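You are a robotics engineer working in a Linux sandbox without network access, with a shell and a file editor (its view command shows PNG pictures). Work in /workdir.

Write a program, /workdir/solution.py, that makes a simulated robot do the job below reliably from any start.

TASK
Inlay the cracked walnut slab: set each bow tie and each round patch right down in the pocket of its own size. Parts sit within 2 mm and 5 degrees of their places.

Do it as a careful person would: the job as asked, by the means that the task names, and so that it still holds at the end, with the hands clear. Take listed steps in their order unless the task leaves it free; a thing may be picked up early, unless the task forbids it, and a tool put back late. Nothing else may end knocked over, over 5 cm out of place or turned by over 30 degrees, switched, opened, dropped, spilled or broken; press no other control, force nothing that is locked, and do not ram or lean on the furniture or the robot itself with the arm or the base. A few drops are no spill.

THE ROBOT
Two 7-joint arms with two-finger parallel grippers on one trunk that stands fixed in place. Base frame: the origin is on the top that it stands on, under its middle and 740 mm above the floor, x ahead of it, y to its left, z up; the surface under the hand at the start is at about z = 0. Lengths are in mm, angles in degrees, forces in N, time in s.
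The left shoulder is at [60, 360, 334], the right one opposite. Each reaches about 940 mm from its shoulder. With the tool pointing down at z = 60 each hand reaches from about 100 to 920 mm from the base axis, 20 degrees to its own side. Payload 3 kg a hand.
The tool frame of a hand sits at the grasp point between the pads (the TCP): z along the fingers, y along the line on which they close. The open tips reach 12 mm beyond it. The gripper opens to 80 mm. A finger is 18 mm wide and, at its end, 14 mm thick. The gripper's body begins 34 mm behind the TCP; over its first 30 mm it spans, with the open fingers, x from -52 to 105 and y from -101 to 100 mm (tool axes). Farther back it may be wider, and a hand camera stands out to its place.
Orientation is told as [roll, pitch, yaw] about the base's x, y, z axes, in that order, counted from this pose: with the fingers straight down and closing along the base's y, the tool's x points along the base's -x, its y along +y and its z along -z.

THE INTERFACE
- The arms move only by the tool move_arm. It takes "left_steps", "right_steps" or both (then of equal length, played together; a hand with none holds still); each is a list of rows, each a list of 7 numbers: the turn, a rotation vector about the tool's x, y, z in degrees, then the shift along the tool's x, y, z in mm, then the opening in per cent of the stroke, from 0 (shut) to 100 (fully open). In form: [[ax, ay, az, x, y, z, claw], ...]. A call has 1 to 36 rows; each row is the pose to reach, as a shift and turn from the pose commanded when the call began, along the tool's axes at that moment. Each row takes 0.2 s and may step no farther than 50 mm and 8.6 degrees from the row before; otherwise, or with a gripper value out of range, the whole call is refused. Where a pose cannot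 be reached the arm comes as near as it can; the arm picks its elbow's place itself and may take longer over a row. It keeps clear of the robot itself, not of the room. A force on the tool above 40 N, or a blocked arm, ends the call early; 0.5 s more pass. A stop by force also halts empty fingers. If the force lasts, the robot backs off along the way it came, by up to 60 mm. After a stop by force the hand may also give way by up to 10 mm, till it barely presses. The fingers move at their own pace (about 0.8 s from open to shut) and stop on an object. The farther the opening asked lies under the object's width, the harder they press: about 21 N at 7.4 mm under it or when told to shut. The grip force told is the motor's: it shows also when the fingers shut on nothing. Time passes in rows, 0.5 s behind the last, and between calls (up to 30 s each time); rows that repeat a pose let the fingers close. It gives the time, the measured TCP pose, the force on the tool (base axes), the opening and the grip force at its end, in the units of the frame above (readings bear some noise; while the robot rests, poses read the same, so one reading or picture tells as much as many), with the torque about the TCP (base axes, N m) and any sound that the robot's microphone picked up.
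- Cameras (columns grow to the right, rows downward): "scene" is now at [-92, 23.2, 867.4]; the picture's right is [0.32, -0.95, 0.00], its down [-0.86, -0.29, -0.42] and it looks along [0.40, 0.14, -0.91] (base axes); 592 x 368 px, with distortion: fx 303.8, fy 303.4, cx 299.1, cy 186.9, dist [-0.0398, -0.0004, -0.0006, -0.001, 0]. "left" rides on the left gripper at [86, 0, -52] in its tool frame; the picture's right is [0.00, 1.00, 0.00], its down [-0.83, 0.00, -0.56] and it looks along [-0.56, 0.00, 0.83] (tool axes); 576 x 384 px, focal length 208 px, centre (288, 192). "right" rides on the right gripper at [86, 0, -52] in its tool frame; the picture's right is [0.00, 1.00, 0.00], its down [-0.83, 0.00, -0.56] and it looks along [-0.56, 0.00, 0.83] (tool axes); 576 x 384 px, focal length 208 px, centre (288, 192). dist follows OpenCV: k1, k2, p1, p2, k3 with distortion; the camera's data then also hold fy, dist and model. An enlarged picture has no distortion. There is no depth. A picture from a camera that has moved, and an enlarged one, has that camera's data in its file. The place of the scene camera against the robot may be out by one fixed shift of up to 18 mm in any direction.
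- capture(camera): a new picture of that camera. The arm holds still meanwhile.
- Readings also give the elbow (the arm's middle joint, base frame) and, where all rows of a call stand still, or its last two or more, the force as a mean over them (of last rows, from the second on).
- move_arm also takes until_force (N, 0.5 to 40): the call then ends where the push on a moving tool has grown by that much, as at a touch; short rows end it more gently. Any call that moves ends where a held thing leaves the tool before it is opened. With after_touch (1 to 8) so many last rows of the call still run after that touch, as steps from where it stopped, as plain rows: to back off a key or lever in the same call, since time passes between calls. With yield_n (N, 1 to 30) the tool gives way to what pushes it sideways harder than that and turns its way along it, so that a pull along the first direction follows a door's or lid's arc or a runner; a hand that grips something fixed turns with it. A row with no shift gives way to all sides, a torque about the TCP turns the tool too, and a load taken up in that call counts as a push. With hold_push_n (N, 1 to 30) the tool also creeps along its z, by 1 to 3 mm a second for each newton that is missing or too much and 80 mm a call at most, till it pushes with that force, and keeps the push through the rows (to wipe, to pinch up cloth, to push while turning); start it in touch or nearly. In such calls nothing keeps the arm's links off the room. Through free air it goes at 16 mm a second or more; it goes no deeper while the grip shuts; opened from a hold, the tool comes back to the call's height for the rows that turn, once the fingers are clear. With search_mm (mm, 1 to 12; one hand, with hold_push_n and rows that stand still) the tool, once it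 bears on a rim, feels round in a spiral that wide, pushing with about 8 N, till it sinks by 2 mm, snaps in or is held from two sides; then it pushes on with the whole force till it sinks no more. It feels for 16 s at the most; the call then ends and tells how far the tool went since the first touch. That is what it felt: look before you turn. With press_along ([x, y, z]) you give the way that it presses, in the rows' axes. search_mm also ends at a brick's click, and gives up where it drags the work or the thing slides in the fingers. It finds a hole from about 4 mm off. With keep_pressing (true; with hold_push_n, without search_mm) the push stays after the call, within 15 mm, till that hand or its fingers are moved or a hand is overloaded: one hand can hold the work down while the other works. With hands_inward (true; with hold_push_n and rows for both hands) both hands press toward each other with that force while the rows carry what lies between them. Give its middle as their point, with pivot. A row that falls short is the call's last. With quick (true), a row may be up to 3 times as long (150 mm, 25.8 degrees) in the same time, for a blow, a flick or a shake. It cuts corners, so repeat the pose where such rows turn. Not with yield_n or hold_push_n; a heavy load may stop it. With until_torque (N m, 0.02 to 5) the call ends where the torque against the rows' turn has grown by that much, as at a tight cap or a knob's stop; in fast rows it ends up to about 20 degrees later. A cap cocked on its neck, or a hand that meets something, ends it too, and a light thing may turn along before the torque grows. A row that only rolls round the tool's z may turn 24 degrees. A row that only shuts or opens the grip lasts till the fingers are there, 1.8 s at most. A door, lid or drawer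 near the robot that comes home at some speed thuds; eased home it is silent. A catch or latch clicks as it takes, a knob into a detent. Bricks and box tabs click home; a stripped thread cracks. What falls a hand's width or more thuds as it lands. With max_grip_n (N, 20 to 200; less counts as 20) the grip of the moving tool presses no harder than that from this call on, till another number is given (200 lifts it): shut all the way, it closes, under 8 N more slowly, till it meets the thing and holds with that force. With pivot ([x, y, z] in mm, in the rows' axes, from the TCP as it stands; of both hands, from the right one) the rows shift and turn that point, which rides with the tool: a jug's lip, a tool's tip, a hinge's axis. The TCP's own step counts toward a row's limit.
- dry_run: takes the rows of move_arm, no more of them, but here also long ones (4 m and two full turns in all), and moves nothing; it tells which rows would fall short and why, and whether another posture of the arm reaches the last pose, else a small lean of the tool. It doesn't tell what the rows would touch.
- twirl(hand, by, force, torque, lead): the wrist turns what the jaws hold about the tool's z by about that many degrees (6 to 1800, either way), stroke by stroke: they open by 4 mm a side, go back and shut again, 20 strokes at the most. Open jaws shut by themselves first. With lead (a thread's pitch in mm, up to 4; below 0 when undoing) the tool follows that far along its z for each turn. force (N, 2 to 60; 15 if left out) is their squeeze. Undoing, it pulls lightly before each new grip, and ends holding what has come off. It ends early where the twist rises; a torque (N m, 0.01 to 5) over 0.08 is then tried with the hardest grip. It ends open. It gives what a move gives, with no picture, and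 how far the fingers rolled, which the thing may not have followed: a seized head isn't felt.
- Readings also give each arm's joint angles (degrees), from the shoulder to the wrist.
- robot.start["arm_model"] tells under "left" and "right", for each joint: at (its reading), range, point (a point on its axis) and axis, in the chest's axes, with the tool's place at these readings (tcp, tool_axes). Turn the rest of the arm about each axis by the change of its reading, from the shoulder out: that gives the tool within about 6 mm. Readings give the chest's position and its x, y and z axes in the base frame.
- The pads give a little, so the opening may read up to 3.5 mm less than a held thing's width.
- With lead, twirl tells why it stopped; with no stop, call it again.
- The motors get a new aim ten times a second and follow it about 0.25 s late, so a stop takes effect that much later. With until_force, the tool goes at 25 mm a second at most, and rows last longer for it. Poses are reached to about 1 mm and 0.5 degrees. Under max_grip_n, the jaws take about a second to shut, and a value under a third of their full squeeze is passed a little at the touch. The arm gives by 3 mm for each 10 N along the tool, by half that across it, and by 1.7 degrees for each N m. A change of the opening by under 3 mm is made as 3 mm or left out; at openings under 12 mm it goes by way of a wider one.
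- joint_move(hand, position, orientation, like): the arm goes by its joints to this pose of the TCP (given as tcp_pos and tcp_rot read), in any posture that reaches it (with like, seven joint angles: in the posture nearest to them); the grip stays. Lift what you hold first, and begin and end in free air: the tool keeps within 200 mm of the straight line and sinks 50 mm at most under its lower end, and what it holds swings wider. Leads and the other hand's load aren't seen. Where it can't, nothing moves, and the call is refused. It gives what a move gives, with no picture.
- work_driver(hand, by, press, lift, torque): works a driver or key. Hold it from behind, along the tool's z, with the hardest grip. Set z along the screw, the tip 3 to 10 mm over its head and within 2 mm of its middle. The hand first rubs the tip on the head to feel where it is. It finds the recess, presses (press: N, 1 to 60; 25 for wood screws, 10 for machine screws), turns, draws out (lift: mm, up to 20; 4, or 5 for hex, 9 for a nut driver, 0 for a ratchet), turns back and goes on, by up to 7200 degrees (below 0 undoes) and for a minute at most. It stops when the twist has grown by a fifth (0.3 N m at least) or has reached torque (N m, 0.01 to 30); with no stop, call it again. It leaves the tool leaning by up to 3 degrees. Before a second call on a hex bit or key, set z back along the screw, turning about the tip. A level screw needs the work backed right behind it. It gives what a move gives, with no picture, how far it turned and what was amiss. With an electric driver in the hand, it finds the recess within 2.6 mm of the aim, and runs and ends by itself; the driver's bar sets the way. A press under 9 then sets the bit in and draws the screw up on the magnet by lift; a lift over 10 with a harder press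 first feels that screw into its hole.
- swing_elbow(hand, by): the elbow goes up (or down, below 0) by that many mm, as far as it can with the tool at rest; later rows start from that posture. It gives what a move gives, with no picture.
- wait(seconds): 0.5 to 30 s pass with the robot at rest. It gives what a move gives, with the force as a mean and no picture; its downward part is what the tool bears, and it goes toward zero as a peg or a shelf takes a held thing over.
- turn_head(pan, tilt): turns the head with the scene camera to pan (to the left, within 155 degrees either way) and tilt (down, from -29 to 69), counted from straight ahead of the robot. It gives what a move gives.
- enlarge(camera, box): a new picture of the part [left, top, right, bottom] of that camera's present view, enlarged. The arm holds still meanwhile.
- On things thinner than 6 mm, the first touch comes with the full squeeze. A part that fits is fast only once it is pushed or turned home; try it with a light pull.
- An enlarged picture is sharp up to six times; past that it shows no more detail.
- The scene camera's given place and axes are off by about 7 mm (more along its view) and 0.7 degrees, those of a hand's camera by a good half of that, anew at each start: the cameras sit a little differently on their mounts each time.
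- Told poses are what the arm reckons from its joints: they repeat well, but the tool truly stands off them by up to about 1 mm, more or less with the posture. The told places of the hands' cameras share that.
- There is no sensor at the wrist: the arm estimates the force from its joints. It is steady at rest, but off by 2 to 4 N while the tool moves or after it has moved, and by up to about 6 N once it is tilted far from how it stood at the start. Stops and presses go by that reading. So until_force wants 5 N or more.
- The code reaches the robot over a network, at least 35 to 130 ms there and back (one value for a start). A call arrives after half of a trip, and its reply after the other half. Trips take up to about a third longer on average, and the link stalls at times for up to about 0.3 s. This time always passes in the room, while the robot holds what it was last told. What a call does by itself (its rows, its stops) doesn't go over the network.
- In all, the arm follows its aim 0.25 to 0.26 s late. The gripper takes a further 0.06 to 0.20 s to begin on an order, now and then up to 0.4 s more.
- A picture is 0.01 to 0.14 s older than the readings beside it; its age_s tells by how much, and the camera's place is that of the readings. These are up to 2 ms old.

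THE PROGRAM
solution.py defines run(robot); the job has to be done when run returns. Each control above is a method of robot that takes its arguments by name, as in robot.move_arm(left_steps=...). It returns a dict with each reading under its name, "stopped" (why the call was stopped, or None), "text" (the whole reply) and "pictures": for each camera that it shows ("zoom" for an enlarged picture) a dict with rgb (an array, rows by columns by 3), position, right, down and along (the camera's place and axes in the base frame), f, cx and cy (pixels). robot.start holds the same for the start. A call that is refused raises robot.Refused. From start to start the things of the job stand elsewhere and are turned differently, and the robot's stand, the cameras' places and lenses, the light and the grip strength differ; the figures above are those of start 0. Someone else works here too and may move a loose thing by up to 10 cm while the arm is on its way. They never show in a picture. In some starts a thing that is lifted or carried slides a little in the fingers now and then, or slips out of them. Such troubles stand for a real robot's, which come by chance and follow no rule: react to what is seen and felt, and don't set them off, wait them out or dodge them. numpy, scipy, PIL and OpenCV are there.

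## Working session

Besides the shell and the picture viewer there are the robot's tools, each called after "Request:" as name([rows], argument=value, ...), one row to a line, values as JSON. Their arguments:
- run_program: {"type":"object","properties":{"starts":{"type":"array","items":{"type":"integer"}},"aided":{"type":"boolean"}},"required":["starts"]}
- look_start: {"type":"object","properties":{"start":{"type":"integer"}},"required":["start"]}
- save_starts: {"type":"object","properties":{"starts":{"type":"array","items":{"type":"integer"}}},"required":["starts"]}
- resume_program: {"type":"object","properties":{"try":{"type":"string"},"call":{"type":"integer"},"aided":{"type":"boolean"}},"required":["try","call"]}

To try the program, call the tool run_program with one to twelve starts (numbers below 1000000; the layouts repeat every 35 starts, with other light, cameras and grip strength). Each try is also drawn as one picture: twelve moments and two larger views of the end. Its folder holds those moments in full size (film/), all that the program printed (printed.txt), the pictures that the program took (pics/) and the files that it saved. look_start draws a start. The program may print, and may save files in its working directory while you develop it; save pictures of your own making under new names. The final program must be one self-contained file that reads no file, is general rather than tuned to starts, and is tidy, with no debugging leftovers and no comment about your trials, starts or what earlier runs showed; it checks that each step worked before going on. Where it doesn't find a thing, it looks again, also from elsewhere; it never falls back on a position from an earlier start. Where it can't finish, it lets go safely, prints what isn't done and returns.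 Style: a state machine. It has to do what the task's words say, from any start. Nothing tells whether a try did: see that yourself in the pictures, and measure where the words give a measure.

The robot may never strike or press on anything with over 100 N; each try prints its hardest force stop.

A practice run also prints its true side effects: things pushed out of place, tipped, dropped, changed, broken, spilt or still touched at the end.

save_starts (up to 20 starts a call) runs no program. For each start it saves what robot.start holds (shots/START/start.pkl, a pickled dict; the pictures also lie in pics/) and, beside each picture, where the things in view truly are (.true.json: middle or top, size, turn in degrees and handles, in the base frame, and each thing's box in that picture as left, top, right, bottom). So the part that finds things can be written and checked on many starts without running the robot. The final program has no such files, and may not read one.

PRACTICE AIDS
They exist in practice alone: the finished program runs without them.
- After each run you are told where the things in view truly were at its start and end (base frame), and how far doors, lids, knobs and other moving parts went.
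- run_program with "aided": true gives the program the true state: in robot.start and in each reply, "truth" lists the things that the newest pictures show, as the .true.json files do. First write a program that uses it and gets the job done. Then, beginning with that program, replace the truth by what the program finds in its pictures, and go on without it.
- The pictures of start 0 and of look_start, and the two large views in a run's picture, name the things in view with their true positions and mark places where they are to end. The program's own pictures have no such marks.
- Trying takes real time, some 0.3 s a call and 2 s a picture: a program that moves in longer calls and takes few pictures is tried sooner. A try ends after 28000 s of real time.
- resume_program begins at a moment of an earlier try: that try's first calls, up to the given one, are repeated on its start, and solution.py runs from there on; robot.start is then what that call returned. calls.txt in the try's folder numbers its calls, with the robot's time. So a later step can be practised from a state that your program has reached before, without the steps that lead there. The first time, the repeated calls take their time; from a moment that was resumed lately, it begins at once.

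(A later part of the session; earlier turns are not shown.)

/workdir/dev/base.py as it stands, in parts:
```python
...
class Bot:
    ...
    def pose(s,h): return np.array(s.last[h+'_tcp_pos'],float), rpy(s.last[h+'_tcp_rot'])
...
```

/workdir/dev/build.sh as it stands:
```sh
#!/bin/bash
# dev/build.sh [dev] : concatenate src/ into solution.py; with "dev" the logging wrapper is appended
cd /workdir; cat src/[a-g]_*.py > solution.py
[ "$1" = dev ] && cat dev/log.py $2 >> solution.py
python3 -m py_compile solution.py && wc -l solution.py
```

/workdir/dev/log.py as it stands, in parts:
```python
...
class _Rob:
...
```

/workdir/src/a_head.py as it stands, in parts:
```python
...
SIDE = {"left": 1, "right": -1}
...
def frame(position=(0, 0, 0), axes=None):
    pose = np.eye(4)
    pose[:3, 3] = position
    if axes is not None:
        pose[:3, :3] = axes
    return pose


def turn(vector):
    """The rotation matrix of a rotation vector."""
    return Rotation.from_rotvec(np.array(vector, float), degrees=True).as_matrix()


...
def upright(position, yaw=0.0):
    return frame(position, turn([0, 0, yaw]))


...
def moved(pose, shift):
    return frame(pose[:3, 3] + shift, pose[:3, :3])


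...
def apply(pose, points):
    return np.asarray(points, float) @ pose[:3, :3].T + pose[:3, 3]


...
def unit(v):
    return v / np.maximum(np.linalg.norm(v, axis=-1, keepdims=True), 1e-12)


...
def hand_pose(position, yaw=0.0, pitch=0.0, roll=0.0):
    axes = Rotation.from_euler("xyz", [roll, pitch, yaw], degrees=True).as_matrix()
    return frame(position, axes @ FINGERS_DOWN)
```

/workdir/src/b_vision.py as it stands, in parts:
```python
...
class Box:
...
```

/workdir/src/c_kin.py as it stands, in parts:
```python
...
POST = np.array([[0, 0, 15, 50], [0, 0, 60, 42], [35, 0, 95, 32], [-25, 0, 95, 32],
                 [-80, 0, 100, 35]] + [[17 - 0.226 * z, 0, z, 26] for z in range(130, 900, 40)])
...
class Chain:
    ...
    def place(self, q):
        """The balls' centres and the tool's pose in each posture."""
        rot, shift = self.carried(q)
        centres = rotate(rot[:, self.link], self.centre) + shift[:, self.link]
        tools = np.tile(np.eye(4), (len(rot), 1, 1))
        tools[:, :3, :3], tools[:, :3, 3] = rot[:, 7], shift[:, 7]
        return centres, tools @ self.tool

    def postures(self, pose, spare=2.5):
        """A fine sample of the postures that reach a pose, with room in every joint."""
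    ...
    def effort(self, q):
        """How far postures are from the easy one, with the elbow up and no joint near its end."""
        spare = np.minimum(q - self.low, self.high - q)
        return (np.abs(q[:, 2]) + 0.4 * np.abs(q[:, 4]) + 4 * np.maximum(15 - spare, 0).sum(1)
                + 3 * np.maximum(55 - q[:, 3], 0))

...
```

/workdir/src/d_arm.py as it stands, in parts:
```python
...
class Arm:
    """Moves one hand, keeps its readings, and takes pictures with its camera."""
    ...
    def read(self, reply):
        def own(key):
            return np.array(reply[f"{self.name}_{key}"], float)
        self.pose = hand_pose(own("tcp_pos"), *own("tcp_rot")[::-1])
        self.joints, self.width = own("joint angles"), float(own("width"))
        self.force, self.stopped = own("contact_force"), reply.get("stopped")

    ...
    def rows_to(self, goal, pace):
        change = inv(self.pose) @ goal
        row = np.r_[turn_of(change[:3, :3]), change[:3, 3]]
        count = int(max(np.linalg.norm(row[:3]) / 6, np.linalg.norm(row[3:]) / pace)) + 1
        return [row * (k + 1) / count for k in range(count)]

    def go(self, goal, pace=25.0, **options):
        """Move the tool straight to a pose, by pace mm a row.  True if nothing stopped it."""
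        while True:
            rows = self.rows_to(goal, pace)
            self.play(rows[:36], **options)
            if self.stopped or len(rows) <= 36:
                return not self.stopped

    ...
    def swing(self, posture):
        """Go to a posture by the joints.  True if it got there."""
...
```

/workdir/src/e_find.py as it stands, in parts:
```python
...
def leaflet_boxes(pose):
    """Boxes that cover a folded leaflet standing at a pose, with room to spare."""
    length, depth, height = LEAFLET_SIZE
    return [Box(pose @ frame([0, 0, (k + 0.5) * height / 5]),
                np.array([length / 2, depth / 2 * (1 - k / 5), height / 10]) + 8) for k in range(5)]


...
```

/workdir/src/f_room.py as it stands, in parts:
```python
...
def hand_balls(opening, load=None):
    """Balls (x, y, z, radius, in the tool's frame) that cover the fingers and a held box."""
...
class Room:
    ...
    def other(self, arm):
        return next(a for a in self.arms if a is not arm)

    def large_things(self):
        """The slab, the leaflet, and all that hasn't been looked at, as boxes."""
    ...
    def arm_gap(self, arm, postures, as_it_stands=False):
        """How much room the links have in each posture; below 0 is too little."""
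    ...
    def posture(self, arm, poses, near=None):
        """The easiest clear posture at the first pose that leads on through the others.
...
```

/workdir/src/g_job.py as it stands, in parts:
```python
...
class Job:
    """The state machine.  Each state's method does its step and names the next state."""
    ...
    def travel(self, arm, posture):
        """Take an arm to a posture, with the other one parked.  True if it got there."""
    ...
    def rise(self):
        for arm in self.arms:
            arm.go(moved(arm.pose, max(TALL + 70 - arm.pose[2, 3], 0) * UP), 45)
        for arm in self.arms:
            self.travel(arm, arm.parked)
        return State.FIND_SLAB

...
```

```bash
cd /workdir; ls dev; grep -n "REFUSED" runs/013_start4/log.txt | cut -d' ' -f3- | sort | uniq -c
```

```text
base.py
build.sh
c1.py
e1.py
e2.py
e3.py
e4.py
e5.py
e6.py
e7.py
geo1.py
geo2.py
k1.py
log.py
mont.py
p1.py
p2.py
v0.py
v1.py
v2.py
v3.py
     84 REFUSED it found no way there; nothing moved
```

```bash
cd /workdir
cat > dev/e8.py <<'E'
def run(robot):
    import os
    R=_Rob(robot); J=Job(R); J.rise(); room=J.room
    sy=-40
    room.slab=Box(upright([360,sy,19.5],90),np.array([235,133,19.5])); room.leaflet=leaflet_boxes(upright([662,35,0],92))
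    room.parts=[]
    rng=np.random.default_rng(SEED); D=[]
    t00=_tm.time()
    for i in range(N):
        arm=J.arms[(i//10)%2]; oth=room.other(arm)
        what=rng.choice(['own','other','other','post'])
        c={'own':arm.chain.shoulder,'other':oth.chain.shoulder,'post':np.zeros(3)}[what]*[1,1,0]
        s=np.sign(c[1]) if what!='post' else arm.side
        th=s*(rng.uniform(-100,60) if what=='own' else rng.uniform(-100,30) if what=='other' else rng.uniform(-20,60))
        z=rng.choice([66,66,66,100,160]); yaw=rng.uniform(-180,180); lean=rng.choice([0,0,0,15,30,45])
        d=turn([0,0,th])@[1,0,0]
        ax=turn(lean*np.cross(d,[0,0,-1])*-1)@hand_pose([0,0,0],yaw)[:3,:3]
        if lean and (ax[:,2]@d)>0: ax=turn(lean*np.cross(d,[0,0,-1]))@hand_pose([0,0,0],yaw)[:3,:3]
        P=lambda r: frame(c+d*r+[0,0,z+25],ax)
        r0=330 if what!='post' else 300
        q0=room.posture(arm,[P(r0)])[0]
        if q0 is None: continue
        print('== trial',i,arm.name,what,round(th),z,round(yaw),lean,'real',round(_tm.time()-t00))
        if not J.travel(arm,q0): print('  no travel'); continue
        line=[q0]; rs=[r0]
        for r in range(r0-8,60,-8):
            q=arm.chain.postures(P(r))
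            if not len(q): break
            k=(np.abs(q-line[-1]).sum(1)+0.1*arm.chain.effort(q)).argmin()
            if np.abs(q[k]-line[-1]).max()>20: break
            line.append(q[k]); rs.append(r)
        lo,hi=0,len(line)
        while hi-lo>1:
            m=(lo+hi)//2; before=arm.joints.copy()
            ok=arm.swing(line[m])
            D.append(dict(t='joint',trial=i,arm=arm.name,what=what,r=rs[m],ok=ok,q=line[m],got=arm.joints.copy(),before=before,qo=oth.joints.copy(),w=arm.width))
            if ok: lo=m
            else: hi=m
        print('  joint limit r',rs[lo],'of',rs[-1],'gap',room.arm_gap(arm,arm.joints,True).round())
        keep=arm.pose.copy(); qk=arm.joints.copy()
        rows=arm.rows_to(P(max(rs[lo]-140,30)),4.0)[:36]
        steps=[[*map(float,r),100.] for r in rows]
        t=R.dry_run(**{arm.name+'_steps':steps})['text']; print('  DRY',t[:500].replace('\n',' | '))
        rep=R.move_arm(**{arm.name+'_steps':steps},until_force=15); arm.read(rep)
        D.append(dict(t='move',trial=i,arm=arm.name,what=what,got=arm.joints.copy(),qo=oth.joints.copy(),text=rep['text'],dry=t,w=arm.width,r=np.linalg.norm((arm.pose[:3,3]-c)[:2])))
        print('  move limit r',round(D[-1]['r']),'gap',room.arm_gap(arm,arm.joints,True).round())
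        ok=arm.swing(q0); print('  out by joints',ok)
        if not ok: arm.go(keep); arm.go(P(r0))
        _pk.dump(D,open('D.pkl','wb'))
SEED=1; N=60
E
dev/build.sh dev dev/e8.py
```

```text
1621 solution.py
```

Request:
run_program(starts=[4])

```text
start 4: the program ran to its end; ended at 847 s after 538 calls; force stops 2, the hardest at 40 N; side effects: none; picture: runs/014_start4/film.png
truly, at the start (base frame, mm): maple bow tie middle [313.0, -355.0, 11.0], turned -84.0 degrees; maple bow tie middle [218.0, 293.0, 11.0], turned -75.0 degrees; maple bow tie middle [379.0, 295.0, 11.0], turned -94.0 degrees; maple bow tie middle [440.0, -404.0, 11.0], turned -83.0 degrees; maple bow tie middle [147.0, -246.0, 11.0], turned -93.0 degrees; maple bow tie middle [516.0, 304.0, 11.0], turned -76.0 degrees; maple bow tie middle [286.0, 284.0, 11.0], turned -93.0 degrees; maple bow tie middle [387.0, -359.0, 11.0], turned -84.0 degrees; round red patch middle [328.0, 345.0, 11.0], turned -93.0 degrees; round red patch middle [299.0, -477.0, 11.0], turned 139.0 degrees; round red patch middle [434.0, -324.0, 11.0], turned 24.0 degrees; round red patch middle [466.0, 308.0, 11.0], turned 66.0 degrees; round red patch middle [249.0, 386.0, 11.0], turned -24.0 degrees; leaflet middle [659.0, 35.0, 133.0], turned -88.0 degrees; cracked walnut slab middle [360.0, -40.0, 21.0], turned -90.0 degrees
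truly, at the end (base frame, mm): maple bow tie middle [313.0, -355.0, 11.0], turned -84.0 degrees; maple bow tie middle [218.0, 293.0, 11.0], turned -75.0 degrees; maple bow tie middle [379.0, 295.0, 11.0], turned -94.0 degrees; maple bow tie middle [440.0, -404.0, 11.0], turned -83.0 degrees; maple bow tie middle [147.0, -246.0, 11.0], turned -93.0 degrees; maple bow tie middle [516.0, 304.0, 11.0], turned -76.0 degrees; maple bow tie middle [286.0, 284.0, 11.0], turned -93.0 degrees; maple bow tie middle [387.0, -359.0, 11.0], turned -84.0 degrees; round red patch middle [328.0, 345.0, 11.0], turned -93.0 degrees; round red patch middle [296.0, -474.0, 11.0], turned 142.0 degrees; round red patch middle [466.0, 308.0, 11.0], turned 66.0 degrees; round red patch middle [249.0, 386.0, 11.0], turned -24.0 degrees; cracked walnut slab middle [360.0, -40.0, 21.0], turned -90.0 degrees; leaflet middle [659.0, 35.0, 133.0], turned -88.0 degrees
```

```bash
cd /workdir/runs/014_start4; grep -v '^#' log.txt | cut -c1-420 | head -120; grep -n "force on the tool\|blocked" log.txt | cut -c1-330
```

```text
== RISE 
== trial 1 left post 5 160 118 0 real 0
  joint limit r 108 of 68 gap [6.]
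  DRY left hand would fall short: row 12, 13, 14, 15, 16, 17, 18, 19, 20 (row 12: the arm would meet the robot's body; short by 3.0 mm and 0.0 degrees; no clear posture reaches the last pose from here)
  move limit r 65 gap [-4.]
  out by joints True
== trial 2 left other 29 66 -170 45 real 15
  joint limit r 170 of 170 gap [4.]
  DRY left hand would fall short: row 14, 15, 16, 17, 18, 19, 20, 21, 22, 23, 24, 25, 26, 27, 28, 29, 30, 31, 32, 33, 34, 35, 36 (row 14: the arm would meet the robot's body; short by 4.0 mm and 0.0 degrees; no clear posture reaches the last pose from here)
  move limit r 119 gap [4.]
  out by joints False
== trial 3 left post 23 160 104 0 real 30
  joint limit r 100 of 68 gap [8.]
  DRY left hand would fall short: row 3, 4, 5, 6, 7, 8, 9, 10, 11, 12, 13, 14, 15, 16, 17, 18 (row 3: the arm would meet the robot's body; short by 5.0 mm and 0.0 degrees; no clear posture reaches the last pose from here)
  move limit r 93 gap [1.]
  out by joints True
== trial 4 left own -27 66 -132 0 real 42
  joint limit r 314 of 314 gap [77.]
  DRY left hand would fall short: row 16, 17, 18, 19, 20, 21, 22, 23, 24, 25, 26, 27, 28, 29, 30, 31, 32, 33, 34, 35 (row 16: joint 4 at its end (1 is at the shoulder); short by 4.0 mm and 0.0 degrees; no clear posture reaches the last pose from here; it does with the tool turned by [20.0, 22.0, 0.0] degrees about the base axes)
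  move limit r 254 gap [2.]
  out by joints True
== trial 5 left other 74 66 90 0 real 53
  joint limit r 210 of 66 gap [37.]
  DRY left hand would fall short: row 3, 4, 5, 6, 7, 8, 9, 10, 11, 12, 13, 14, 15, 16, 17, 18, 19, 20, 21, 22, 23, 24, 25, 26, 27, 28, 29, 30, 31, 32, 33, 34, 35, 36 (row 3: the arm would meet the robot's body; short by 6.0 mm and 0.0 degrees; no clear posture reaches the last pose from here)
  move limit r 204 gap [36.]
  out by joints True
== trial 6 left own -22 66 173 30 real 64
  joint limit r 266 of 266 gap [46.]
  DRY left hand would fall short: row 30, 31, 32, 33, 34, 35 (row 30: joint 4, 7 at its end (1 is at the shoulder); short by 6.0 mm and 0.0 degrees; no clear posture reaches the last pose from here; it does with the tool turned by [13.0, -1.0, -7.0] degrees about the base axes)
  move limit r 152 gap [13.]
  out by joints True
== trial 7 left post 38 66 -80 15 real 79
  joint limit r 84 of 68 gap [4.]
  DRY left hand would fall short: row 2, 3, 4, 5, 6, 7, 8, 9, 10, 11, 12, 13, 14 (row 2: the arm would meet the robot's body; short by 5.0 mm and 0.0 degrees; no clear posture reaches the last pose from here)
  move limit r 82 gap [1.]
  out by joints True
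== trial 9 left own 0 66 41 30 real 95
  joint limit r 202 of 202 gap [82.]
  DRY left hand would fall short: row 13, 14, 15, 16, 17, 18, 19, 20, 21, 22, 23, 24, 25, 26, 27, 28, 29, 30, 31, 32, 33, 34, 35 (row 13: the arm would meet the robot's body; short by 4.0 mm and 0.0 degrees; no clear posture reaches the last pose from here)
  move limit r 154 gap [3.]
  out by joints True
== trial 10 right post 17 160 10 45 real 109
  joint limit r 68 of 68 gap [46.]
  DRY every row is in reach
  move limit r 30 gap [9.]
  out by joints True
== trial 12 right own 58 66 122 15 real 128
  joint limit r 330 of 330 gap [57.]
  DRY right hand would fall short: row 35, 36 (row 35: joint 2, 4 at its end (1 is at the shoulder); short by 6.0 mm and 0.0 degrees; another posture of the arm reaches the last pose)
  move limit r 200 gap [47.]
  out by joints True
== trial 13 right other -34 160 -127 30 real 140
  joint limit r 170 of 66 gap [15.]
  DRY right hand would fall short: row 3, 4, 5, 6, 7, 8, 9, 10, 11, 12, 13, 14, 15, 16, 17, 18, 19, 20, 21, 22, 23, 24, 25, 26, 27, 28, 29, 30, 31, 32, 33, 34, 35, 36 (row 3: the arm would meet the other arm; short by 7.0 mm and 0.0 degrees; no clear posture reaches the last pose from here)
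  move limit r 166 gap [11.]
  out by joints True
== trial 14 right other -11 160 103 45 real 152
  joint limit r 122 of 66 gap [6.]
  DRY right hand would fall short: row 2, 3, 4, 5, 6, 7, 8, 9, 10, 11, 12, 13, 14, 15, 16, 17, 18, 19, 20, 21, 22, 23, 24 (row 2: the arm would meet the other arm; short by 3.0 mm and 0.0 degrees; no clear posture reaches the last pose from here)
  move limit r 118 gap [3.]
  out by joints True
== trial 15 right own -28 66 -151 0 real 164
  joint limit r 274 of 274 gap [66.]
  DRY right hand would fall short: row 6, 7, 8, 9, 10, 11, 12, 13, 14, 15, 16, 17, 18, 19, 20, 21, 22, 23, 24, 25, 26, 27, 28, 29, 30, 31, 32, 33, 34, 35, 36 (row 6: joint 4 at its end (1 is at the shoulder); short by 3.0 mm and 0.0 degrees; no clear posture reaches the last pose from here)
  move limit r 254 gap [49.]
  out by joints True
== trial 16 right own -38 160 136 0 real 180
  joint limit r 306 of 306 gap [29.]
  DRY right hand would fall short: row 10, 11, 12, 13, 14, 15, 16, 17, 18, 19, 20, 21, 22, 23, 24, 25, 26, 27, 28, 29, 30, 31, 32, 33, 34, 35, 36 (row 10: joint 4, 7 at its end (1 is at the shoulder); short by 4.0 mm and 0.0 degrees; no clear posture reaches the last pose from here; it does with the tool turned by [0.0, -15.0, 0.0] degrees about the base axes)
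  move limit r 271 gap [51.]
  out by joints True
== trial 17 right other -64 160 52 0 real 197
  joint limit r 322 of 322 gap [95.]
  DRY right hand would fall short: row 31, 32, 33, 34, 35 (row 31: the arm would meet the other arm; short by 4.0 mm and 0.0 degrees; no clear posture reaches the last pose from here; it does with the tool turned by [15.0, 2.0, 0.0] degrees about the base axes)
  move limit r 202 gap [11.]
  out by joints True
== trial 19 right own -2 160 167 30 real 212
  joint limit r 186 of 186 gap [102.]
  DRY right hand would fall short: row 15, 16, 17, 18, 19, 20, 21, 22, 23, 24, 25, 26, 27, 28, 29, 30, 31, 32, 33, 34, 35, 36 (row 15: the arm would meet the robot's body; short by 6.0 mm and 0.0 degrees; no clear posture reaches the last pose from here)
  move limit r 134 gap [-13.]
  out by joints True
== trial 20 left post 19 66 142 30 real 227
  joint limit r 68 of 68 gap [15.]
  DRY left hand would fall short: row 3, 4, 5, 6, 7, 8, 9, 10 (row 3: the arm would meet the robot's body; short by 5.0 mm and 0.0 degrees; no clear posture reaches the last pose from here)
  move limit r 61 gap [13.]
  out by joints True
== trial 21 left other 23 160 62 0 real 244
  joint limit r 290 of 66 gap [36.]
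  DRY left hand would fall short: row 6, 7, 8, 9, 10, 11, 12, 13, 14, 15, 16, 17, 18, 19, 20, 21, 22, 23, 24, 25, 26, 27, 28, 29, 30, 31, 32, 33, 34, 35 (row 6: the arm would meet the other arm; short by 7.0 mm and 0.0 degrees; no clear posture reaches the last pose from here)
  move limit r 273 gap [43.]
  out by joints True
== trial 23 left other 68 100 -104 30 real 261
  joint limit r 114 of 90 gap [31.]
  DRY left hand would fall short: row 1, 2, 3, 4, 5, 6, 7, 8, 9, 10, 11, 12, 13, 14, 15, 16, 17, 18, 19, 20, 21, 22 (row 1: the arm would meet the robot's body; short by 3.0 mm and 0.0 degrees; no clear posture reaches the last pose from here)
  move limit r 114 gap [29.]
  out by joints True
== trial 24 left post -15 160 117 0 real 273
  joint limit r 276 of 276 gap [147.]
  DRY every row is in reach
  move limit r 136 gap [50.]
  out by joints True
== trial 25 left own -40 100 69 0 real 290
  joint limit r 314 of 314 gap [107.]
  DRY left hand would fall short: row 15, 16, 17, 18, 19, 20, 21, 22, 23, 24, 25, 26, 27, 28, 29, 30, 31, 32, 33, 34, 35, 36 (row 15: joint 4 at its end (1 is at the shoulder); short by 3.0 mm and 0.0 degrees; another posture of the arm reaches the last pose)
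  move limit r 259 gap [49.]
  out by joints True
== trial 26 left other 48 66 -178 15 real 305
  joint limit r 218 of 66 gap [36.]
  DRY left hand would fall short: row 17, 18, 19, 20, 21, 22, 23, 24, 25, 26, 27, 28, 29, 30, 31, 32, 33, 34, 35, 36 (row 17: the arm would meet the robot's body; short by 4.0 mm and 0.0 degrees; no clear posture reaches the last pose from here)
  move limit r 156 gap [32.]
  out by joints True
== trial 27 left other 45 100 48 0 real 323
  joint limit r 234 of 66 gap [39.]
  DRY left hand would fall short: row 10, 11, 12, 13, 14, 15, 16, 17, 18, 19, 20, 21, 22, 23, 24, 25, 26, 27, 28, 29, 30, 31, 32, 33, 34, 35 (row 10: the arm would meet the other arm; short by 4.0 mm and 0.0 degrees; no clear posture reaches the last pose from here)
  move limit r 197 gap [27.]
  out by joints True
== trial 28 left post 38 66 55 0 real 339
  joint limit r 76 of 68 gap [-7.]
  DRY left hand would fall short: row 2, 3, 4, 5, 6, 7, 8, 9, 10, 11, 12 (row 2: the arm would meet the robot's body; short by 3.0 mm and 0.0 degrees; no clear posture reaches the last pose from here; it does with the tool turned by [-12.0, 9.0, 0.0] degrees about the base axes)
  move limit r 72 gap [-8.]
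35:#27 t43.0 joint l  [185.3, -283.7, 65.3] [18.2, -38.6, 175.4] F [-1.3, 0.4, -1.4] w 80.0 q [31, 55, 45, 104, 11, 35, -125] ['stops so far: 1, the hardest at 40 N', 'stopped (left hand): the force on the tool passed its limit at 40 N (the readings are from after the stop); th']
203:#149 t230.1 joint r  [261.1, -492.9, 46.3] [-17.4, 14.9, -92.3] F [1.7, 0.8, -0.8] w 80.0 q [54, 31, -72, 164, 55, 47, 16] ['stops so far: 2, the hardest at 40 N', 'stopped (right hand): the force on the tool passed its limit at 40 N (the readings are from after the stop); t']
```

```bash
cd /workdir/runs/014_start4; sed -n 24,38p log.txt | cut -c1-420; echo; sed -n 196,206p log.txt | cut -c1-420; cat > /workdir/dev/k2.py <<'E'
import pickle,sys,glob
for f in sorted(glob.glob('/workdir/src/[a-f]_*.py')): exec(compile(open(f).read(),f,'exec'))
class R: start=pickle.load(open('/workdir/shots/4/start.pkl','rb'))
A={h:Arm(R,h) for h in SIDE}
def pairs(h,q,qo,w=80):
    a=A[h]; o=A['left' if h=='right' else 'right']; c,T=a.chain.place(q); c=c[0]; co=o.chain.place(qo)[0][0]
    fb=hand_balls(w); c=np.vstack([c,apply(T[0],fb[:,:3])]); rad=np.r_[a.chain.radius,fb[:,3]]; lk=np.r_[a.chain.link,np.full(len(fb),8)]
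    out=[]
    for l in range(2,9):
        m=lk==l
        def g(cc,rr): 
            d=np.linalg.norm(c[m][:,None]-cc,axis=-1)-rad[m][:,None]-rr; i,j=np.unravel_index(d.argmin(),d.shape); return d.min(),c[m][i],cc[j]
        out.append((*g(POST[:,:3],POST[:,3]),f'{l}-post'))
        for k in range(0,4): mo=o.chain.link==k; out.append((*g(co[mo],o.chain.radius[mo]),f'{l}-o{k}'))
        for k in range(0,3):
            if l-k>=4: mo=lk==k; out.append((*g(c[mo],rad[mo]),f'{l}-s{k}'))
    out.sort(key=lambda x:x[0]); return out
if __name__=='__main__':
    D=pickle.load(open(sys.argv[1]+'/D.pkl','rb'))
    for t in sorted({d['trial'] for d in D}):
        L=[d for d in D if d['trial']==t]
        ref=[d for d in L if d['t']=='joint' and not d['ok']]; acc=[d for d in L if d['t']=='joint' and d['ok']]
        f=lambda q,d:' '.join(f'{n}:{g:.0f}'+(f'@{p.round()}' if i==0 else '') for i,(g,p,_,n) in enumerate(pairs(d['arm'],q,d['qo'])[:3]))
        print(t,L[0]['arm'],L[0]['what'])
        if ref:
            d=max(ref,key=lambda d:d['r']); print('   refused',d['r'],f(d['q'],d))
            if acc: d=min(acc,key=lambda d:d['r']); print('   ok     ',d['r'],f(d['got'],d))
        d=L[-1]
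        if 'would meet' in d['text']: print('   move   ',round(d['r']),f(d['got'],d),'body' if "robot's body" in d['text'] else 'other' if 'other arm' in d['text'] else d['text'][-200:])
E
cd /workdir; python3 dev/k2.py runs/014_start4
```

```text
== trial 2 left other 29 66 -170 45 real 15
#19 t29.9 joint l  [349.9, -202.1, 90.6] [17.6, -42.2, -177.0] F [-1.5, 1.5, -0.7] w 80.0 q [51, 40, 2, 100, 51, 61, -152] 
#20 t31.2 joint l  [280.0, -240.5, 90.9] [17.6, -42.1, -177.0] F [-1.3, 1.7, -3.2] w 80.0 q [67, 40, -8, 102, 62, 60, -152] 
#21 t32.4 joint l  [245.2, -259.6, 91.6] [17.7, -42.1, -177.0] F [-0.9, 0.8, -2.5] w 80.0 q [79, 41, -17, 102, 69, 62, -152] 
#22 t33.5 joint l  [223.4, -271.3, 90.5] [17.6, -42.1, -177.0] F [-0.4, 1.3, -2.4] w 80.0 q [90, 44, -28, 101, 77, 67, -153] 
#23 t34.4 joint l  [216.2, -275.1, 91.3] [17.7, -42.1, -177.1] F [0.0, 1.7, -2.4] w 80.0 q [93, 44, -30, 101, 78, 68, -153] 
#24 t35.5 joint l  [209.5, -278.7, 91.1] [17.6, -42.1, -177.1] F [-0.3, 1.9, -2.5] w 80.0 q [100, 48, -40, 100, 85, 72, -153] 
  joint limit r 170 of 170 gap [4.]
  DRY left hand would fall short: row 14, 15, 16, 17, 18, 19, 20, 21, 22, 23, 24, 25, 26, 27, 28, 29, 30, 31, 32, 33, 34, 35, 36 (row 14: the arm would meet the robot's body; short by 4.0 mm and 0.0 degrees; no clear posture reaches the last pose from here)
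#26 t41.5 move_ l {'until_force': 15} [164.6, -303.4, 91.2] [17.7, -42.1, -177.1] F [-0.7, 1.6, -2.5] w 80.0 q [26, 60, 54, 105, 2, 30, -111] ["left hand out of reach, approached as far as the arm can: row 14 (row 14: the arm would meet the robot's body;"]
  move limit r 119 gap [4.]
#27 t43.0 joint l  [185.3, -283.7, 65.3] [18.2, -38.6, 175.4] F [-1.3, 0.4, -1.4] w 80.0 q [31, 55, 45, 104, 11, 35, -125] ['stops so far: 1, the hardest at 40 N', 'stopped (left hand): the force on the tool passed its limit at 40 N (the readings are from after the stop); th']
  out by joints False
#28 t44.1 move_ l  [208.1, -278.9, 91.9] [17.7, -42.7, -177.0] F [-0.7, 2.3, -2.7] w 80.0 q [26, 53, 48, 106, 15, 35, -123] ['stops so far: 1, the hardest at 40 N']
#29 t46.1 move_ l  [350.4, -202.2, 90.8] [18.0, -42.1, -177.2] F [-0.1, -0.4, -2.8] w 80.0 q [13, 52, 46, 103, 13, 47, -131] ['stops so far: 1, the hardest at 40 N']

#145 t224.1 move_ r {'until_force': 15} [283.6, -480.5, 90.4] [0.2, 0.0, -150.8] F [2.4, 0.3, -0.3] w 80.0 q [93, 63, -87, 174, 90, 63, 71] ['right hand out of reach, approached as far as the arm can: row 6 (row 6: joint 4 at its end (1 is at the shoul', 'stops so far: 1, the hardest at 40 N']
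  move limit r 254 gap [49.]
#146 t225.4 joint r  [350.9, -516.6, 91.0] [0.0, -0.1, -150.7] F [-1.2, 1.1, -0.4] w 80.0 q [74, 46, -84, 161, 78, 46, 72] ['stops so far: 1, the hardest at 40 N']
  out by joints True
== trial 16 right own -38 160 136 0 real 180
#147 t226.8 joint r  [350.8, -516.5, 120.9] [0.1, -0.1, -150.7] F [0.4, 2.3, -1.2] w 80.0 q [81, 47, -93, 162, 72, 50, 75] ['stops so far: 1, the hardest at 40 N']
#148 t228.8 joint r  [269.2, -499.1, 51.3] [-17.8, 10.1, -101.1] F [-0.2, 1.2, -2.2] w 80.0 q [58, 34, -74, 163, 58, 48, 24] ['stops so far: 1, the hardest at 40 N']
#149 t230.1 joint r  [261.1, -492.9, 46.3] [-17.4, 14.9, -92.3] F [1.7, 0.8, -0.8] w 80.0 q [54, 31, -72, 164, 55, 47, 16] ['stops so far: 2, the hardest at 40 N', 'stopped (right hand): the force on the tool passed its limit at 40 N (the readings are from after the stop); t']
#150 t231.3 wait r {'seconds': 0.6} [261.2, -493.0, 46.4] [-17.4, 14.9, -92.3] F [1.7, 0.9, -0.8] w 80.0 q [54, 31, -72, 164, 55, 47, 16] ['stops so far: 2, the hardest at 40 N']
#151 t233.0 move_ r {'until_force': 15} [261.1, -493.2, 71.1] [-17.4, 14.8, -92.3] F [0.6, 1.7, -0.1] w 80.0 q [64, 30, -84, 165, 50, 50, 19] ['stops so far: 2, the hardest at 40 N']
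#152 t235.0 joint r  [238.2, -459.9, 46.7] [9.1, 32.0, -31.8] F [-0.4, 1.0, -0.4] w 80.0 q [39, 17, -63, 166, 38, 47, -29] ['stops so far: 2, the hardest at 40 N']
1 left post
   refused 100 5-post:-4@[ -8.  40. 392.] 7-post:23 8-post:40
   ok      108 5-post:6@[  1.  46. 392.] 7-post:30 8-post:48
   move    65 7-post:-4@[ -3. -31. 245.] 5-post:6 8-post:9 body
2 left other
   move    119 8-o0:42@[ 161. -345.   97.] 7-o0:55 5-o1:63 body
3 left post
   refused 92 7-post:-0@[  9.  17. 244.] 8-post:22 5-post:47
   ok      100 7-post:8@[ 17.  21. 244.] 8-post:31 5-post:52
   move    93 7-post:1@[ 10.  18. 244.] 8-post:23 5-post:48 body
4 left own
5 left other
   refused 202 7-o0:35@[ 117. -256.  151.] 6-o1:36 5-post:37
   ok      210 5-post:37@[ 17. -53. 369.] 7-o0:43 6-o1:44
   move    204 7-o0:36@[ 118. -255.  150.] 6-o1:37 5-post:38 body
6 left own
7 left post
   refused 76 7-post:-4@[ -3.  44. 166.] 8-post:2 6-post:77
   ok      84 7-post:4@[  4.  49. 166.] 8-post:4 6-post:85
   move    82 7-post:1@[  1.  48. 166.] 8-post:4 6-post:82 body
9 left own
   move    154 3-post:3@[-19.  61. 451.] 6-s1:48 7-s0:55 body
10 right post
12 right own
13 right other
   refused 162 7-o1:8@[166. 295. 275.] 7-o0:38 5-o1:43
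   ok      170 7-o1:15@[174. 291. 275.] 7-o0:47 5-o1:51
   move    166 7-o1:11@[168. 293. 275.] 7-o0:41 5-o1:47 other
14 right other
   refused 114 7-o1:-1@[157. 308. 277.] 8-o0:8 7-o0:24
   ok      122 7-o1:6@[165. 306. 277.] 8-o0:16 7-o0:32
   move    118 7-o1:3@[162. 308. 277.] 8-o0:12 7-o0:28 other
15 right own
16 right own
17 right other
   move    202 7-o1:11@[ 85. 226. 280.] 6-o1:35 7-o0:48 other
19 right own
   move    134 5-s1:3@[ 141. -450.  413.] 7-s1:39 7-s0:50 body
20 left post
   move    61 8-post:-20@[ 26.  -7. 100.] 7-post:13 5-post:48 body
21 left other
   refused 282 3-post:24@[-19.  81. 494.] 5-o1:32 4-post:58
   ok      290 3-post:36@[ -7.  85. 505.] 5-o1:41 4-post:77
   move    273 5-o1:43@[ 204. -216.  392.] 3-post:96 5-o2:97 other
23 left other
   refused 106 7-o0:22@[ 104. -266.  196.] 8-o0:34 6-o1:37
   ok      114 7-o0:31@[ 107. -258.  196.] 8-o0:42 6-o1:45
   move    114 7-o0:29@[ 106. -259.  196.] 8-o0:41 6-o1:44 body
24 left post
25 left own
26 left other
   refused 210 5-o1:29@[ 125. -172.  312.] 3-post:68 4-post:83
   ok      218 5-o1:36@[ 129. -165.  312.] 3-post:77 5-o0:93
   move    156 5-o1:32@[  93. -166.  302.] 7-o0:41 6-o1:49 body
27 left other
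   refused 226 5-o1:32@[ 112. -164.  332.] 7-o0:54 6-o1:60
   ok      234 5-o1:39@[ 118. -158.  332.] 7-o0:61 6-o1:68
   move    197 7-o0:27@[ 140. -286.  184.] 6-o1:33 5-o1:37 other
28 left post
   refused 68 7-post:-7@[  2. -32. 151.] 8-post:18 6-post:30
   ok      76 7-post:-7@[  9. -28. 151.] 8-post:25 6-post:37
   move    72 7-post:-8@[  4. -30. 150.] 8-post:21 6-post:32 body
30 right other
   refused 154 7-o0:32@[155. 291. 181.] 8-o0:39 5-o1:40
   ok      162 7-o0:40@[163. 286. 181.] 8-o0:47 5-o1:49
   move    158 7-o0:36@[159. 288. 180.] 8-o0:43 5-o1:46 body
31 right post
   move    64 8-post:4@[42. 45. 99.] 7-post:4 6-post:32 body
32 right post
   refused 68 8-post:-2@[ 16. -23. 101.] 7-post:2 5-s1:64
   ok      76 8-post:0@[ 21. -28. 101.] 7-post:9 5-s1:55
   move    69 8-post:-1@[ 17. -24. 101.] 7-post:3 5-s1:56 body
33 right own
34 right other
   refused 178 5-o1:28@[219. 255. 324.] 3-post:57 5-o0:79
   ok      186 5-o1:36@[226. 250. 324.] 3-post:77 5-o0:87
   move    136 5-o1:31@[189. 208. 305.] 8-o0:46 7-o0:56 other
35 right other
   refused 202 7-o0:29@[122. 266. 151.] 5-o1:34 6-o1:35
   ok      210 7-o0:38@[128. 259. 151.] 5-o1:39 6-o1:45
   move    208 7-o0:35@[126. 261. 152.] 5-o1:38 6-o1:42 body
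36 right own
   refused 322 5-s1:24@[ 185. -231.  351.] 7-post:62 8-post:73
   move    328 5-s1:30@[ 187. -224.  351.] 7-post:60 8-post:72 body
37 right other
40 left other
   refused 226 5-o1:28@[ 139. -180.  298.] 6-o1:65 5-o0:82
   ok      234 5-o1:35@[ 145. -175.  297.] 6-o1:73 5-o0:90
   move    180 6-o1:18@[ 203. -253.  341.] 5-o1:39 7-o0:55 other
41 left own
   move    151 4-post:6@[-23.  64. 449.] 3-post:22 8-s0:43 body
42 left post
   move    44 7-post:-0@[ 19. -15. 185.] 8-post:9 6-post:19 body
43 left post
   refused 76 8-post:-14@[ 36.   0. 113.] 7-post:-7 5-post:47
   ok      84 8-post:-13@[ 33.  -6. 113.] 7-post:-3 5-post:53
   move    77 8-post:-14@[ 38.   1. 112.] 7-post:-7 5-post:50 body
44 left post
45 left other
   refused 146 8-o0:38@[  85. -263.  121.] 5-o1:46 7-o0:52
   ok      154 8-o0:46@[  88. -255.  121.] 5-o1:53 7-o0:60
   move    151 8-o0:43@[  86. -258.  121.] 5-o1:50 7-o0:57 body
46 left post
   move    41 8-post:6@[ -6.  25. 182.] 7-post:7 5-post:7 body
47 left other
   refused 202 6-o1:34@[ 162. -186.  341.] 7-o0:38 8-o0:68
   ok      210 6-o1:42@[ 166. -179.  341.] 7-o0:45 8-o0:75
   move    206 6-o1:38@[ 164. -182.  342.] 7-o0:42 8-o0:72 body
49 left other
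   refused 266 5-o1:28@[ 213. -236.  332.] 5-o0:86 6-o1:104
   ok      274 5-o1:37@[ 222. -235.  332.] 5-o0:94 6-o1:113
   move    177 7-o0:29@[ 176. -367.  220.] 6-o1:31 5-o1:34 other
51 right post
   move    48 7-post:-7@[  5.  27. 185.] 8-post:7 5-post:32 body
54 right own
55 right other
   refused 266 5-o1:19@[189. 246. 341.] 5-o0:61 5-o2:95
   ok      274 5-o1:25@[196. 246. 341.] 5-o0:69 3-post:101
   move    214 5-o1:27@[217. 259. 298.] 7-o0:47 5-o0:73 other
56 right other
   refused 218 5-o1:25@[130. 180. 298.] 7-o0:53 6-o1:56
   ok      226 5-o1:37@[138. 169. 297.] 7-o0:61 6-o1:63
   move    206 5-o1:32@[127. 172. 298.] 7-o0:40 6-o1:43 body
57 right own
59 right other
   refused 122 7-o0:11@[134. 305. 183.] 8-o0:38 6-o1:68
   ok      130 7-o0:17@[137. 299. 183.] 8-o0:45 5-post:68
   move    128 7-o0:16@[137. 300. 183.] 8-o0:43 5-post:69 body
```

```bash
cd /workdir; cat > dev/e9.py <<'E'
def run(robot):
    _VERB[0]=0
    R=_Rob(robot); J=Job(R); J.rise(); room=J.room
    room.slab=Box(upright([360,-40,19.5],90),np.array([235,133,19.5])); room.leaflet=leaflet_boxes(upright([662,35,0],92))
    room.parts=[]
    big=room.large_things()+[Box(frame([300,0,0]),np.array([600,900,42]))]; room.large_things=lambda: big
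    rng=np.random.default_rng(int(robot.start['right_tcp_pos'][1]**2)); D=[]
    t00=_tm.time()
    for i in range(N):
        arm=J.arms[(i//15)%2]; oth=room.other(arm)
        if i%5==0:
            q1=rng.choice([-110,-90,-60,-30,0,30]); qp=np.array([q1,-3,-35-q1,112,0,70,0.])
            if oth.side*oth.chain.place(qp)[1][0,1,3]<360: qp[[0,2]]*=-1
            J.travel(arm,arm.parked); J.travel(oth,oth.parked); oth.parked=qp; oth.swing(qp); oth.parked=oth.joints.copy(); print('park',qp,oth.joints,oth.pose[:3,3])
        what=rng.choice(['own','other','other'])
        c={'own':arm.chain.shoulder,'other':oth.chain.shoulder}[what]*[1,1,0]
        s=np.sign(c[1])
        th=s*(rng.uniform(-100,70) if what=='own' else rng.uniform(-100,50))
        z=rng.choice([75,75,90,130]); yaw=rng.uniform(-180,180); lean=rng.choice([0,0,15,30,45] if what=='other' else [15,30,45])
        d=turn([0,0,th])@[1,0,0]; ld=turn([0,0,rng.uniform(-50,50)])@d
        ax=turn(lean*np.cross(ld,[0,0,1]))@hand_pose([0,0,0],yaw)[:3,:3]
        if lean and (ax[:,2]@d)>0: ax=turn(-lean*np.cross(ld,[0,0,1]))@hand_pose([0,0,0],yaw)[:3,:3]
        for r0 in (230,290):
            P0=frame(c+d*r0+[0,0,z],ax); q0=room.posture(arm,[P0])[0]
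            if q0 is not None and room.arm_gap(arm,q0[None],True)[0]>25 and J.travel(arm,q0): break
        else: continue
        for k in range(3):
            keep=arm.pose.copy(); dd=unit((c-keep[:3,3])*[1,1,0]); dd=turn([0,0,rng.uniform(-25,25)*(k>0)])@dd
            for _ in range(2):
                goal=moved(frame(arm.pose[:3,3],turn([0,0,rng.uniform(-25,25)*(k>0)])@arm.pose[:3,:3]),dd*105)
                steps=[[*map(float,r),100.] for r in arm.rows_to(goal,3.0)[:36]]
                rep=R.move_arm(**{arm.name+'_steps':steps},until_force=10); arm.read(rep)
                if 'out of reach' in rep['text'] or arm.stopped: break
            D.append(dict(t='move',trial=i*10+k,arm=arm.name,what=what,got=arm.joints.copy(),qo=oth.joints.copy(),text=rep['text'],w=arm.width,r=np.linalg.norm((arm.pose[:3,3]-c)[:2])))
            arm.go(moved(arm.pose,-dd*30),until_force=10)
            if 'would meet' not in rep['text']: break
        arm.go(P0,until_force=10)
        print(i,len(D),round(_tm.time()-t00))
        _pk.dump(D,open('D.pkl','wb'))
N=150
E
dev/build.sh dev dev/e9.py
```

```text
1611 solution.py
```

Request:
run_program(starts=[4])

```text
start 4: the program ran to its end; ended at 2291 s after 1015 calls; force stops 0; side effects: none; picture: runs/015_start4/film.png
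truly, at the start (base frame, mm): maple bow tie middle [313.0, -355.0, 11.0], turned -84.0 degrees; maple bow tie middle [218.0, 293.0, 11.0], turned -75.0 degrees; maple bow tie middle [379.0, 295.0, 11.0], turned -94.0 degrees; maple bow tie middle [440.0, -404.0, 11.0], turned -83.0 degrees; maple bow tie middle [147.0, -246.0, 11.0], turned -93.0 degrees; maple bow tie middle [516.0, 304.0, 11.0], turned -76.0 degrees; maple bow tie middle [286.0, 284.0, 11.0], turned -93.0 degrees; maple bow tie middle [387.0, -359.0, 11.0], turned -84.0 degrees; round red patch middle [328.0, 345.0, 11.0], turned -93.0 degrees; round red patch middle [299.0, -477.0, 11.0], turned 139.0 degrees; round red patch middle [434.0, -324.0, 11.0], turned 24.0 degrees; round red patch middle [466.0, 308.0, 11.0], turned 66.0 degrees; round red patch middle [249.0, 386.0, 11.0], turned -24.0 degrees; leaflet middle [659.0, 35.0, 133.0], turned -88.0 degrees; cracked walnut slab middle [360.0, -40.0, 21.0], turned -90.0 degrees
truly, at the end (base frame, mm): maple bow tie middle [313.0, -355.0, 11.0], turned -84.0 degrees; maple bow tie middle [218.0, 293.0, 11.0], turned -75.0 degrees; maple bow tie middle [379.0, 295.0, 11.0], turned -94.0 degrees; maple bow tie middle [440.0, -404.0, 11.0], turned -83.0 degrees; maple bow tie middle [147.0, -246.0, 11.0], turned -93.0 degrees; maple bow tie middle [516.0, 304.0, 11.0], turned -76.0 degrees; maple bow tie middle [286.0, 284.0, 11.0], turned -93.0 degrees; maple bow tie middle [387.0, -359.0, 11.0], turned -84.0 degrees; round red patch middle [328.0, 345.0, 11.0], turned -93.0 degrees; round red patch middle [466.0, 308.0, 11.0], turned 66.0 degrees; round red patch middle [249.0, 386.0, 11.0], turned -24.0 degrees; cracked walnut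 slab middle [360.0, -40.0, 21.0], turned -90.0 degrees; short red strip middle [352.0, 747.0, 10.0], turned 0.0 degrees; short walnut rail middle [342.0, 790.0, 10.0], turned 0.0 degrees; short maple strip middle [352.0, 833.0, 10.0], turned 0.0 degrees
```

```bash
cd /workdir; cat > dev/k3.py <<'E'
exec(open('/workdir/dev/k2.py').read().split("if __name__")[0])
D=[d for r in ('014','015') for d in pickle.load(open(f'/workdir/runs/{r}_start4/D.pkl','rb')) if d['t']=='move']
M=[d for d in D if 'would meet' in d['text']]
print(len(D),len(M))
import collections,re
print(collections.Counter(re.search(r'would meet ([^;]*);',d['text']).group(1) for d in M))
rows=[]
for d in M:
    P=pairs(d['arm'],d['got'],d['qo']); lab=re.search(r'would meet ([^;]*);',d['text']).group(1)
    rows.append((P[0][3],round(P[0][0]),P[1][3],round(P[1][0]),lab[4:9]))
for k in sorted({r[0] for r in rows}):
    print(k,' '.join(f'{r[1]}{r[4][0]}' for r in sorted(rows,key=lambda r:r[1]) if r[0]==k))
E
python3 dev/k3.py; grep park runs/015_start4/log.txt | head -8; python3 -c "
import pickle,numpy as np
np.set_printoptions(suppress=True,precision=3)
s=pickle.load(open('shots/4/start.pkl','rb'))
for k,v in s['arm_model']['right'].items(): print(k,np.array(v))"
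```

```text
239 216
Counter({"the robot's body": 137, 'the other arm': 79})
3-post 3r 5r 5r 5r 9r 12r 12r 12r
4-post -13r 6r
5-o1 19o 19o 19o 20o 20o 22o 22o 22o 22o 24o 24o 25o 25o 25o 26o 27o 27o 27o 27o 27r 29o 29r 29r 29o 30o 30o 30r 31o 31r 31o 31o 31o 31o 32r 32r 32o 32o 36r 36o 36r 38r 39r 39r 40r 40r 43o 43r
5-post 21r 31r 31r 32r 32r 37r 38r 39r
5-s1 3r 21r 25r 30r 35r 36r 38r
6-o1 16o 16o 17o 18o 18o 19o 19o 20o 21o 21o 21o 23o 23r 24o 25o 26o 27r 27o 27o 27r 27o 27o 28o 28r 28r 28r 28r 29o 29o 31r 31r 36r 38r 39r 40r
7-o0 -2o -1o 0o 0o 0o 1o 2o 2o 3o 3o 4o 4o 6o 8r 11r 16r 16r 16r 17r 18o 18r 18r 18o 18r 19r 20o 23r 24o 27o 29r 29o 29o 31o 33r 34r 34r 34r 34r 34r 35r 35r 35r 35r 35r 35r 36r 36r 36o 39r 40r 40r 40r 40r 40r 41r 41r 41r 42r 43r 44r 44r 45r 45r 45r 45r 46r 46r
7-o1 3o 11o 11o
7-post -8r -7r -4r 0r 1r 1r
7-s0 24r 24r 26r 30r 31r 31r 36r 36r 36r 39r 42r 42r 43r 43r 44r 44r
8-o0 42r 42r 42r 43r 43r 44r
8-post -20r -14r -1r 4r 6r
8-s0 40r 40r 41r 43r 43r 43r
park [  0.  -3. -35. 112.   0.  70.   0.] [ -2.4  -2.6 -32.8 111.7   0.5  70.2  -0.3] [ 508.4 -676.1  396.2]
park [-110.   -3.   75.  112.    0.   70.    0.] [-98.   -1.2  63.7 111.7  -2.   70.3   1.3] [ 511.6 -674.   380.2]
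park [  0.  -3. -35. 112.   0.  70.   0.] [-11.7  -2.5 -23.6 111.8   0.8  70.2  -0.6] [ 508.3 -675.5  396.2]
park [-60.  -3.  25. 112.   0.  70.   0.] [-5.560e+01 -3.000e+00  2.070e+01  1.121e+02 -1.000e-01  7.000e+01
park [ 30.  -3. -65. 112.   0.  70.   0.] [ 18.1  -2.2 -53.4 112.    1.   70.2  -0.9] [508.4 676.  385.5]
park [-110.   -3.   75.  112.    0.   70.    0.] [-102.7   -2.    68.1  111.9   -1.1   70.1    1. ] [511.7 673.2 380.6]
park [  0.  -3. -35. 112.   0.  70.   0.] [-13.7  -2.6 -21.7 112.    0.8  70.   -0.8] [ 507.8 -675.6  396.1]
park [-90.  -3.  55. 112.   0.  70.   0.] [-8.210e+01 -2.900e+00  4.720e+01  1.123e+02 -4.000e-01  6.970e+01
at [-15.47 -16.65   0.94 142.88   0.34  53.74 -14.73]
range [[-164.  164.]
 [ -99.   99.]
 [-164.  164.]
 [   6.  174.]
 [-164.  164.]
 [ -33.  179.]
 [-209.  119.]]
point [[  60.  -360.     0. ]
 [  60.  -360.     0. ]
 [ -27.3 -335.9  302.8]
 [  49.3 -355.6  326.4]
 [ 396.1 -446.5  166. ]
 [ 396.1 -446.5  166. ]
 [ 481.2 -469.    59.1]]
axis [[ 0.     0.     1.   ]
 [ 0.267  0.964  0.   ]
 [-0.276  0.076  0.958]
 [ 0.252  0.968 -0.005]
 [ 0.78  -0.206 -0.591]
 [ 0.255  0.967  0.   ]
 [ 0.001  0.    -1.   ]]
slides [False False False False False False False]
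tcp [ 481.3 -469.   -40.9]
tool_axes [[-1.     0.001 -0.001]
 [ 0.001  1.     0.   ]
 [ 0.001  0.    -1.   ]]
```

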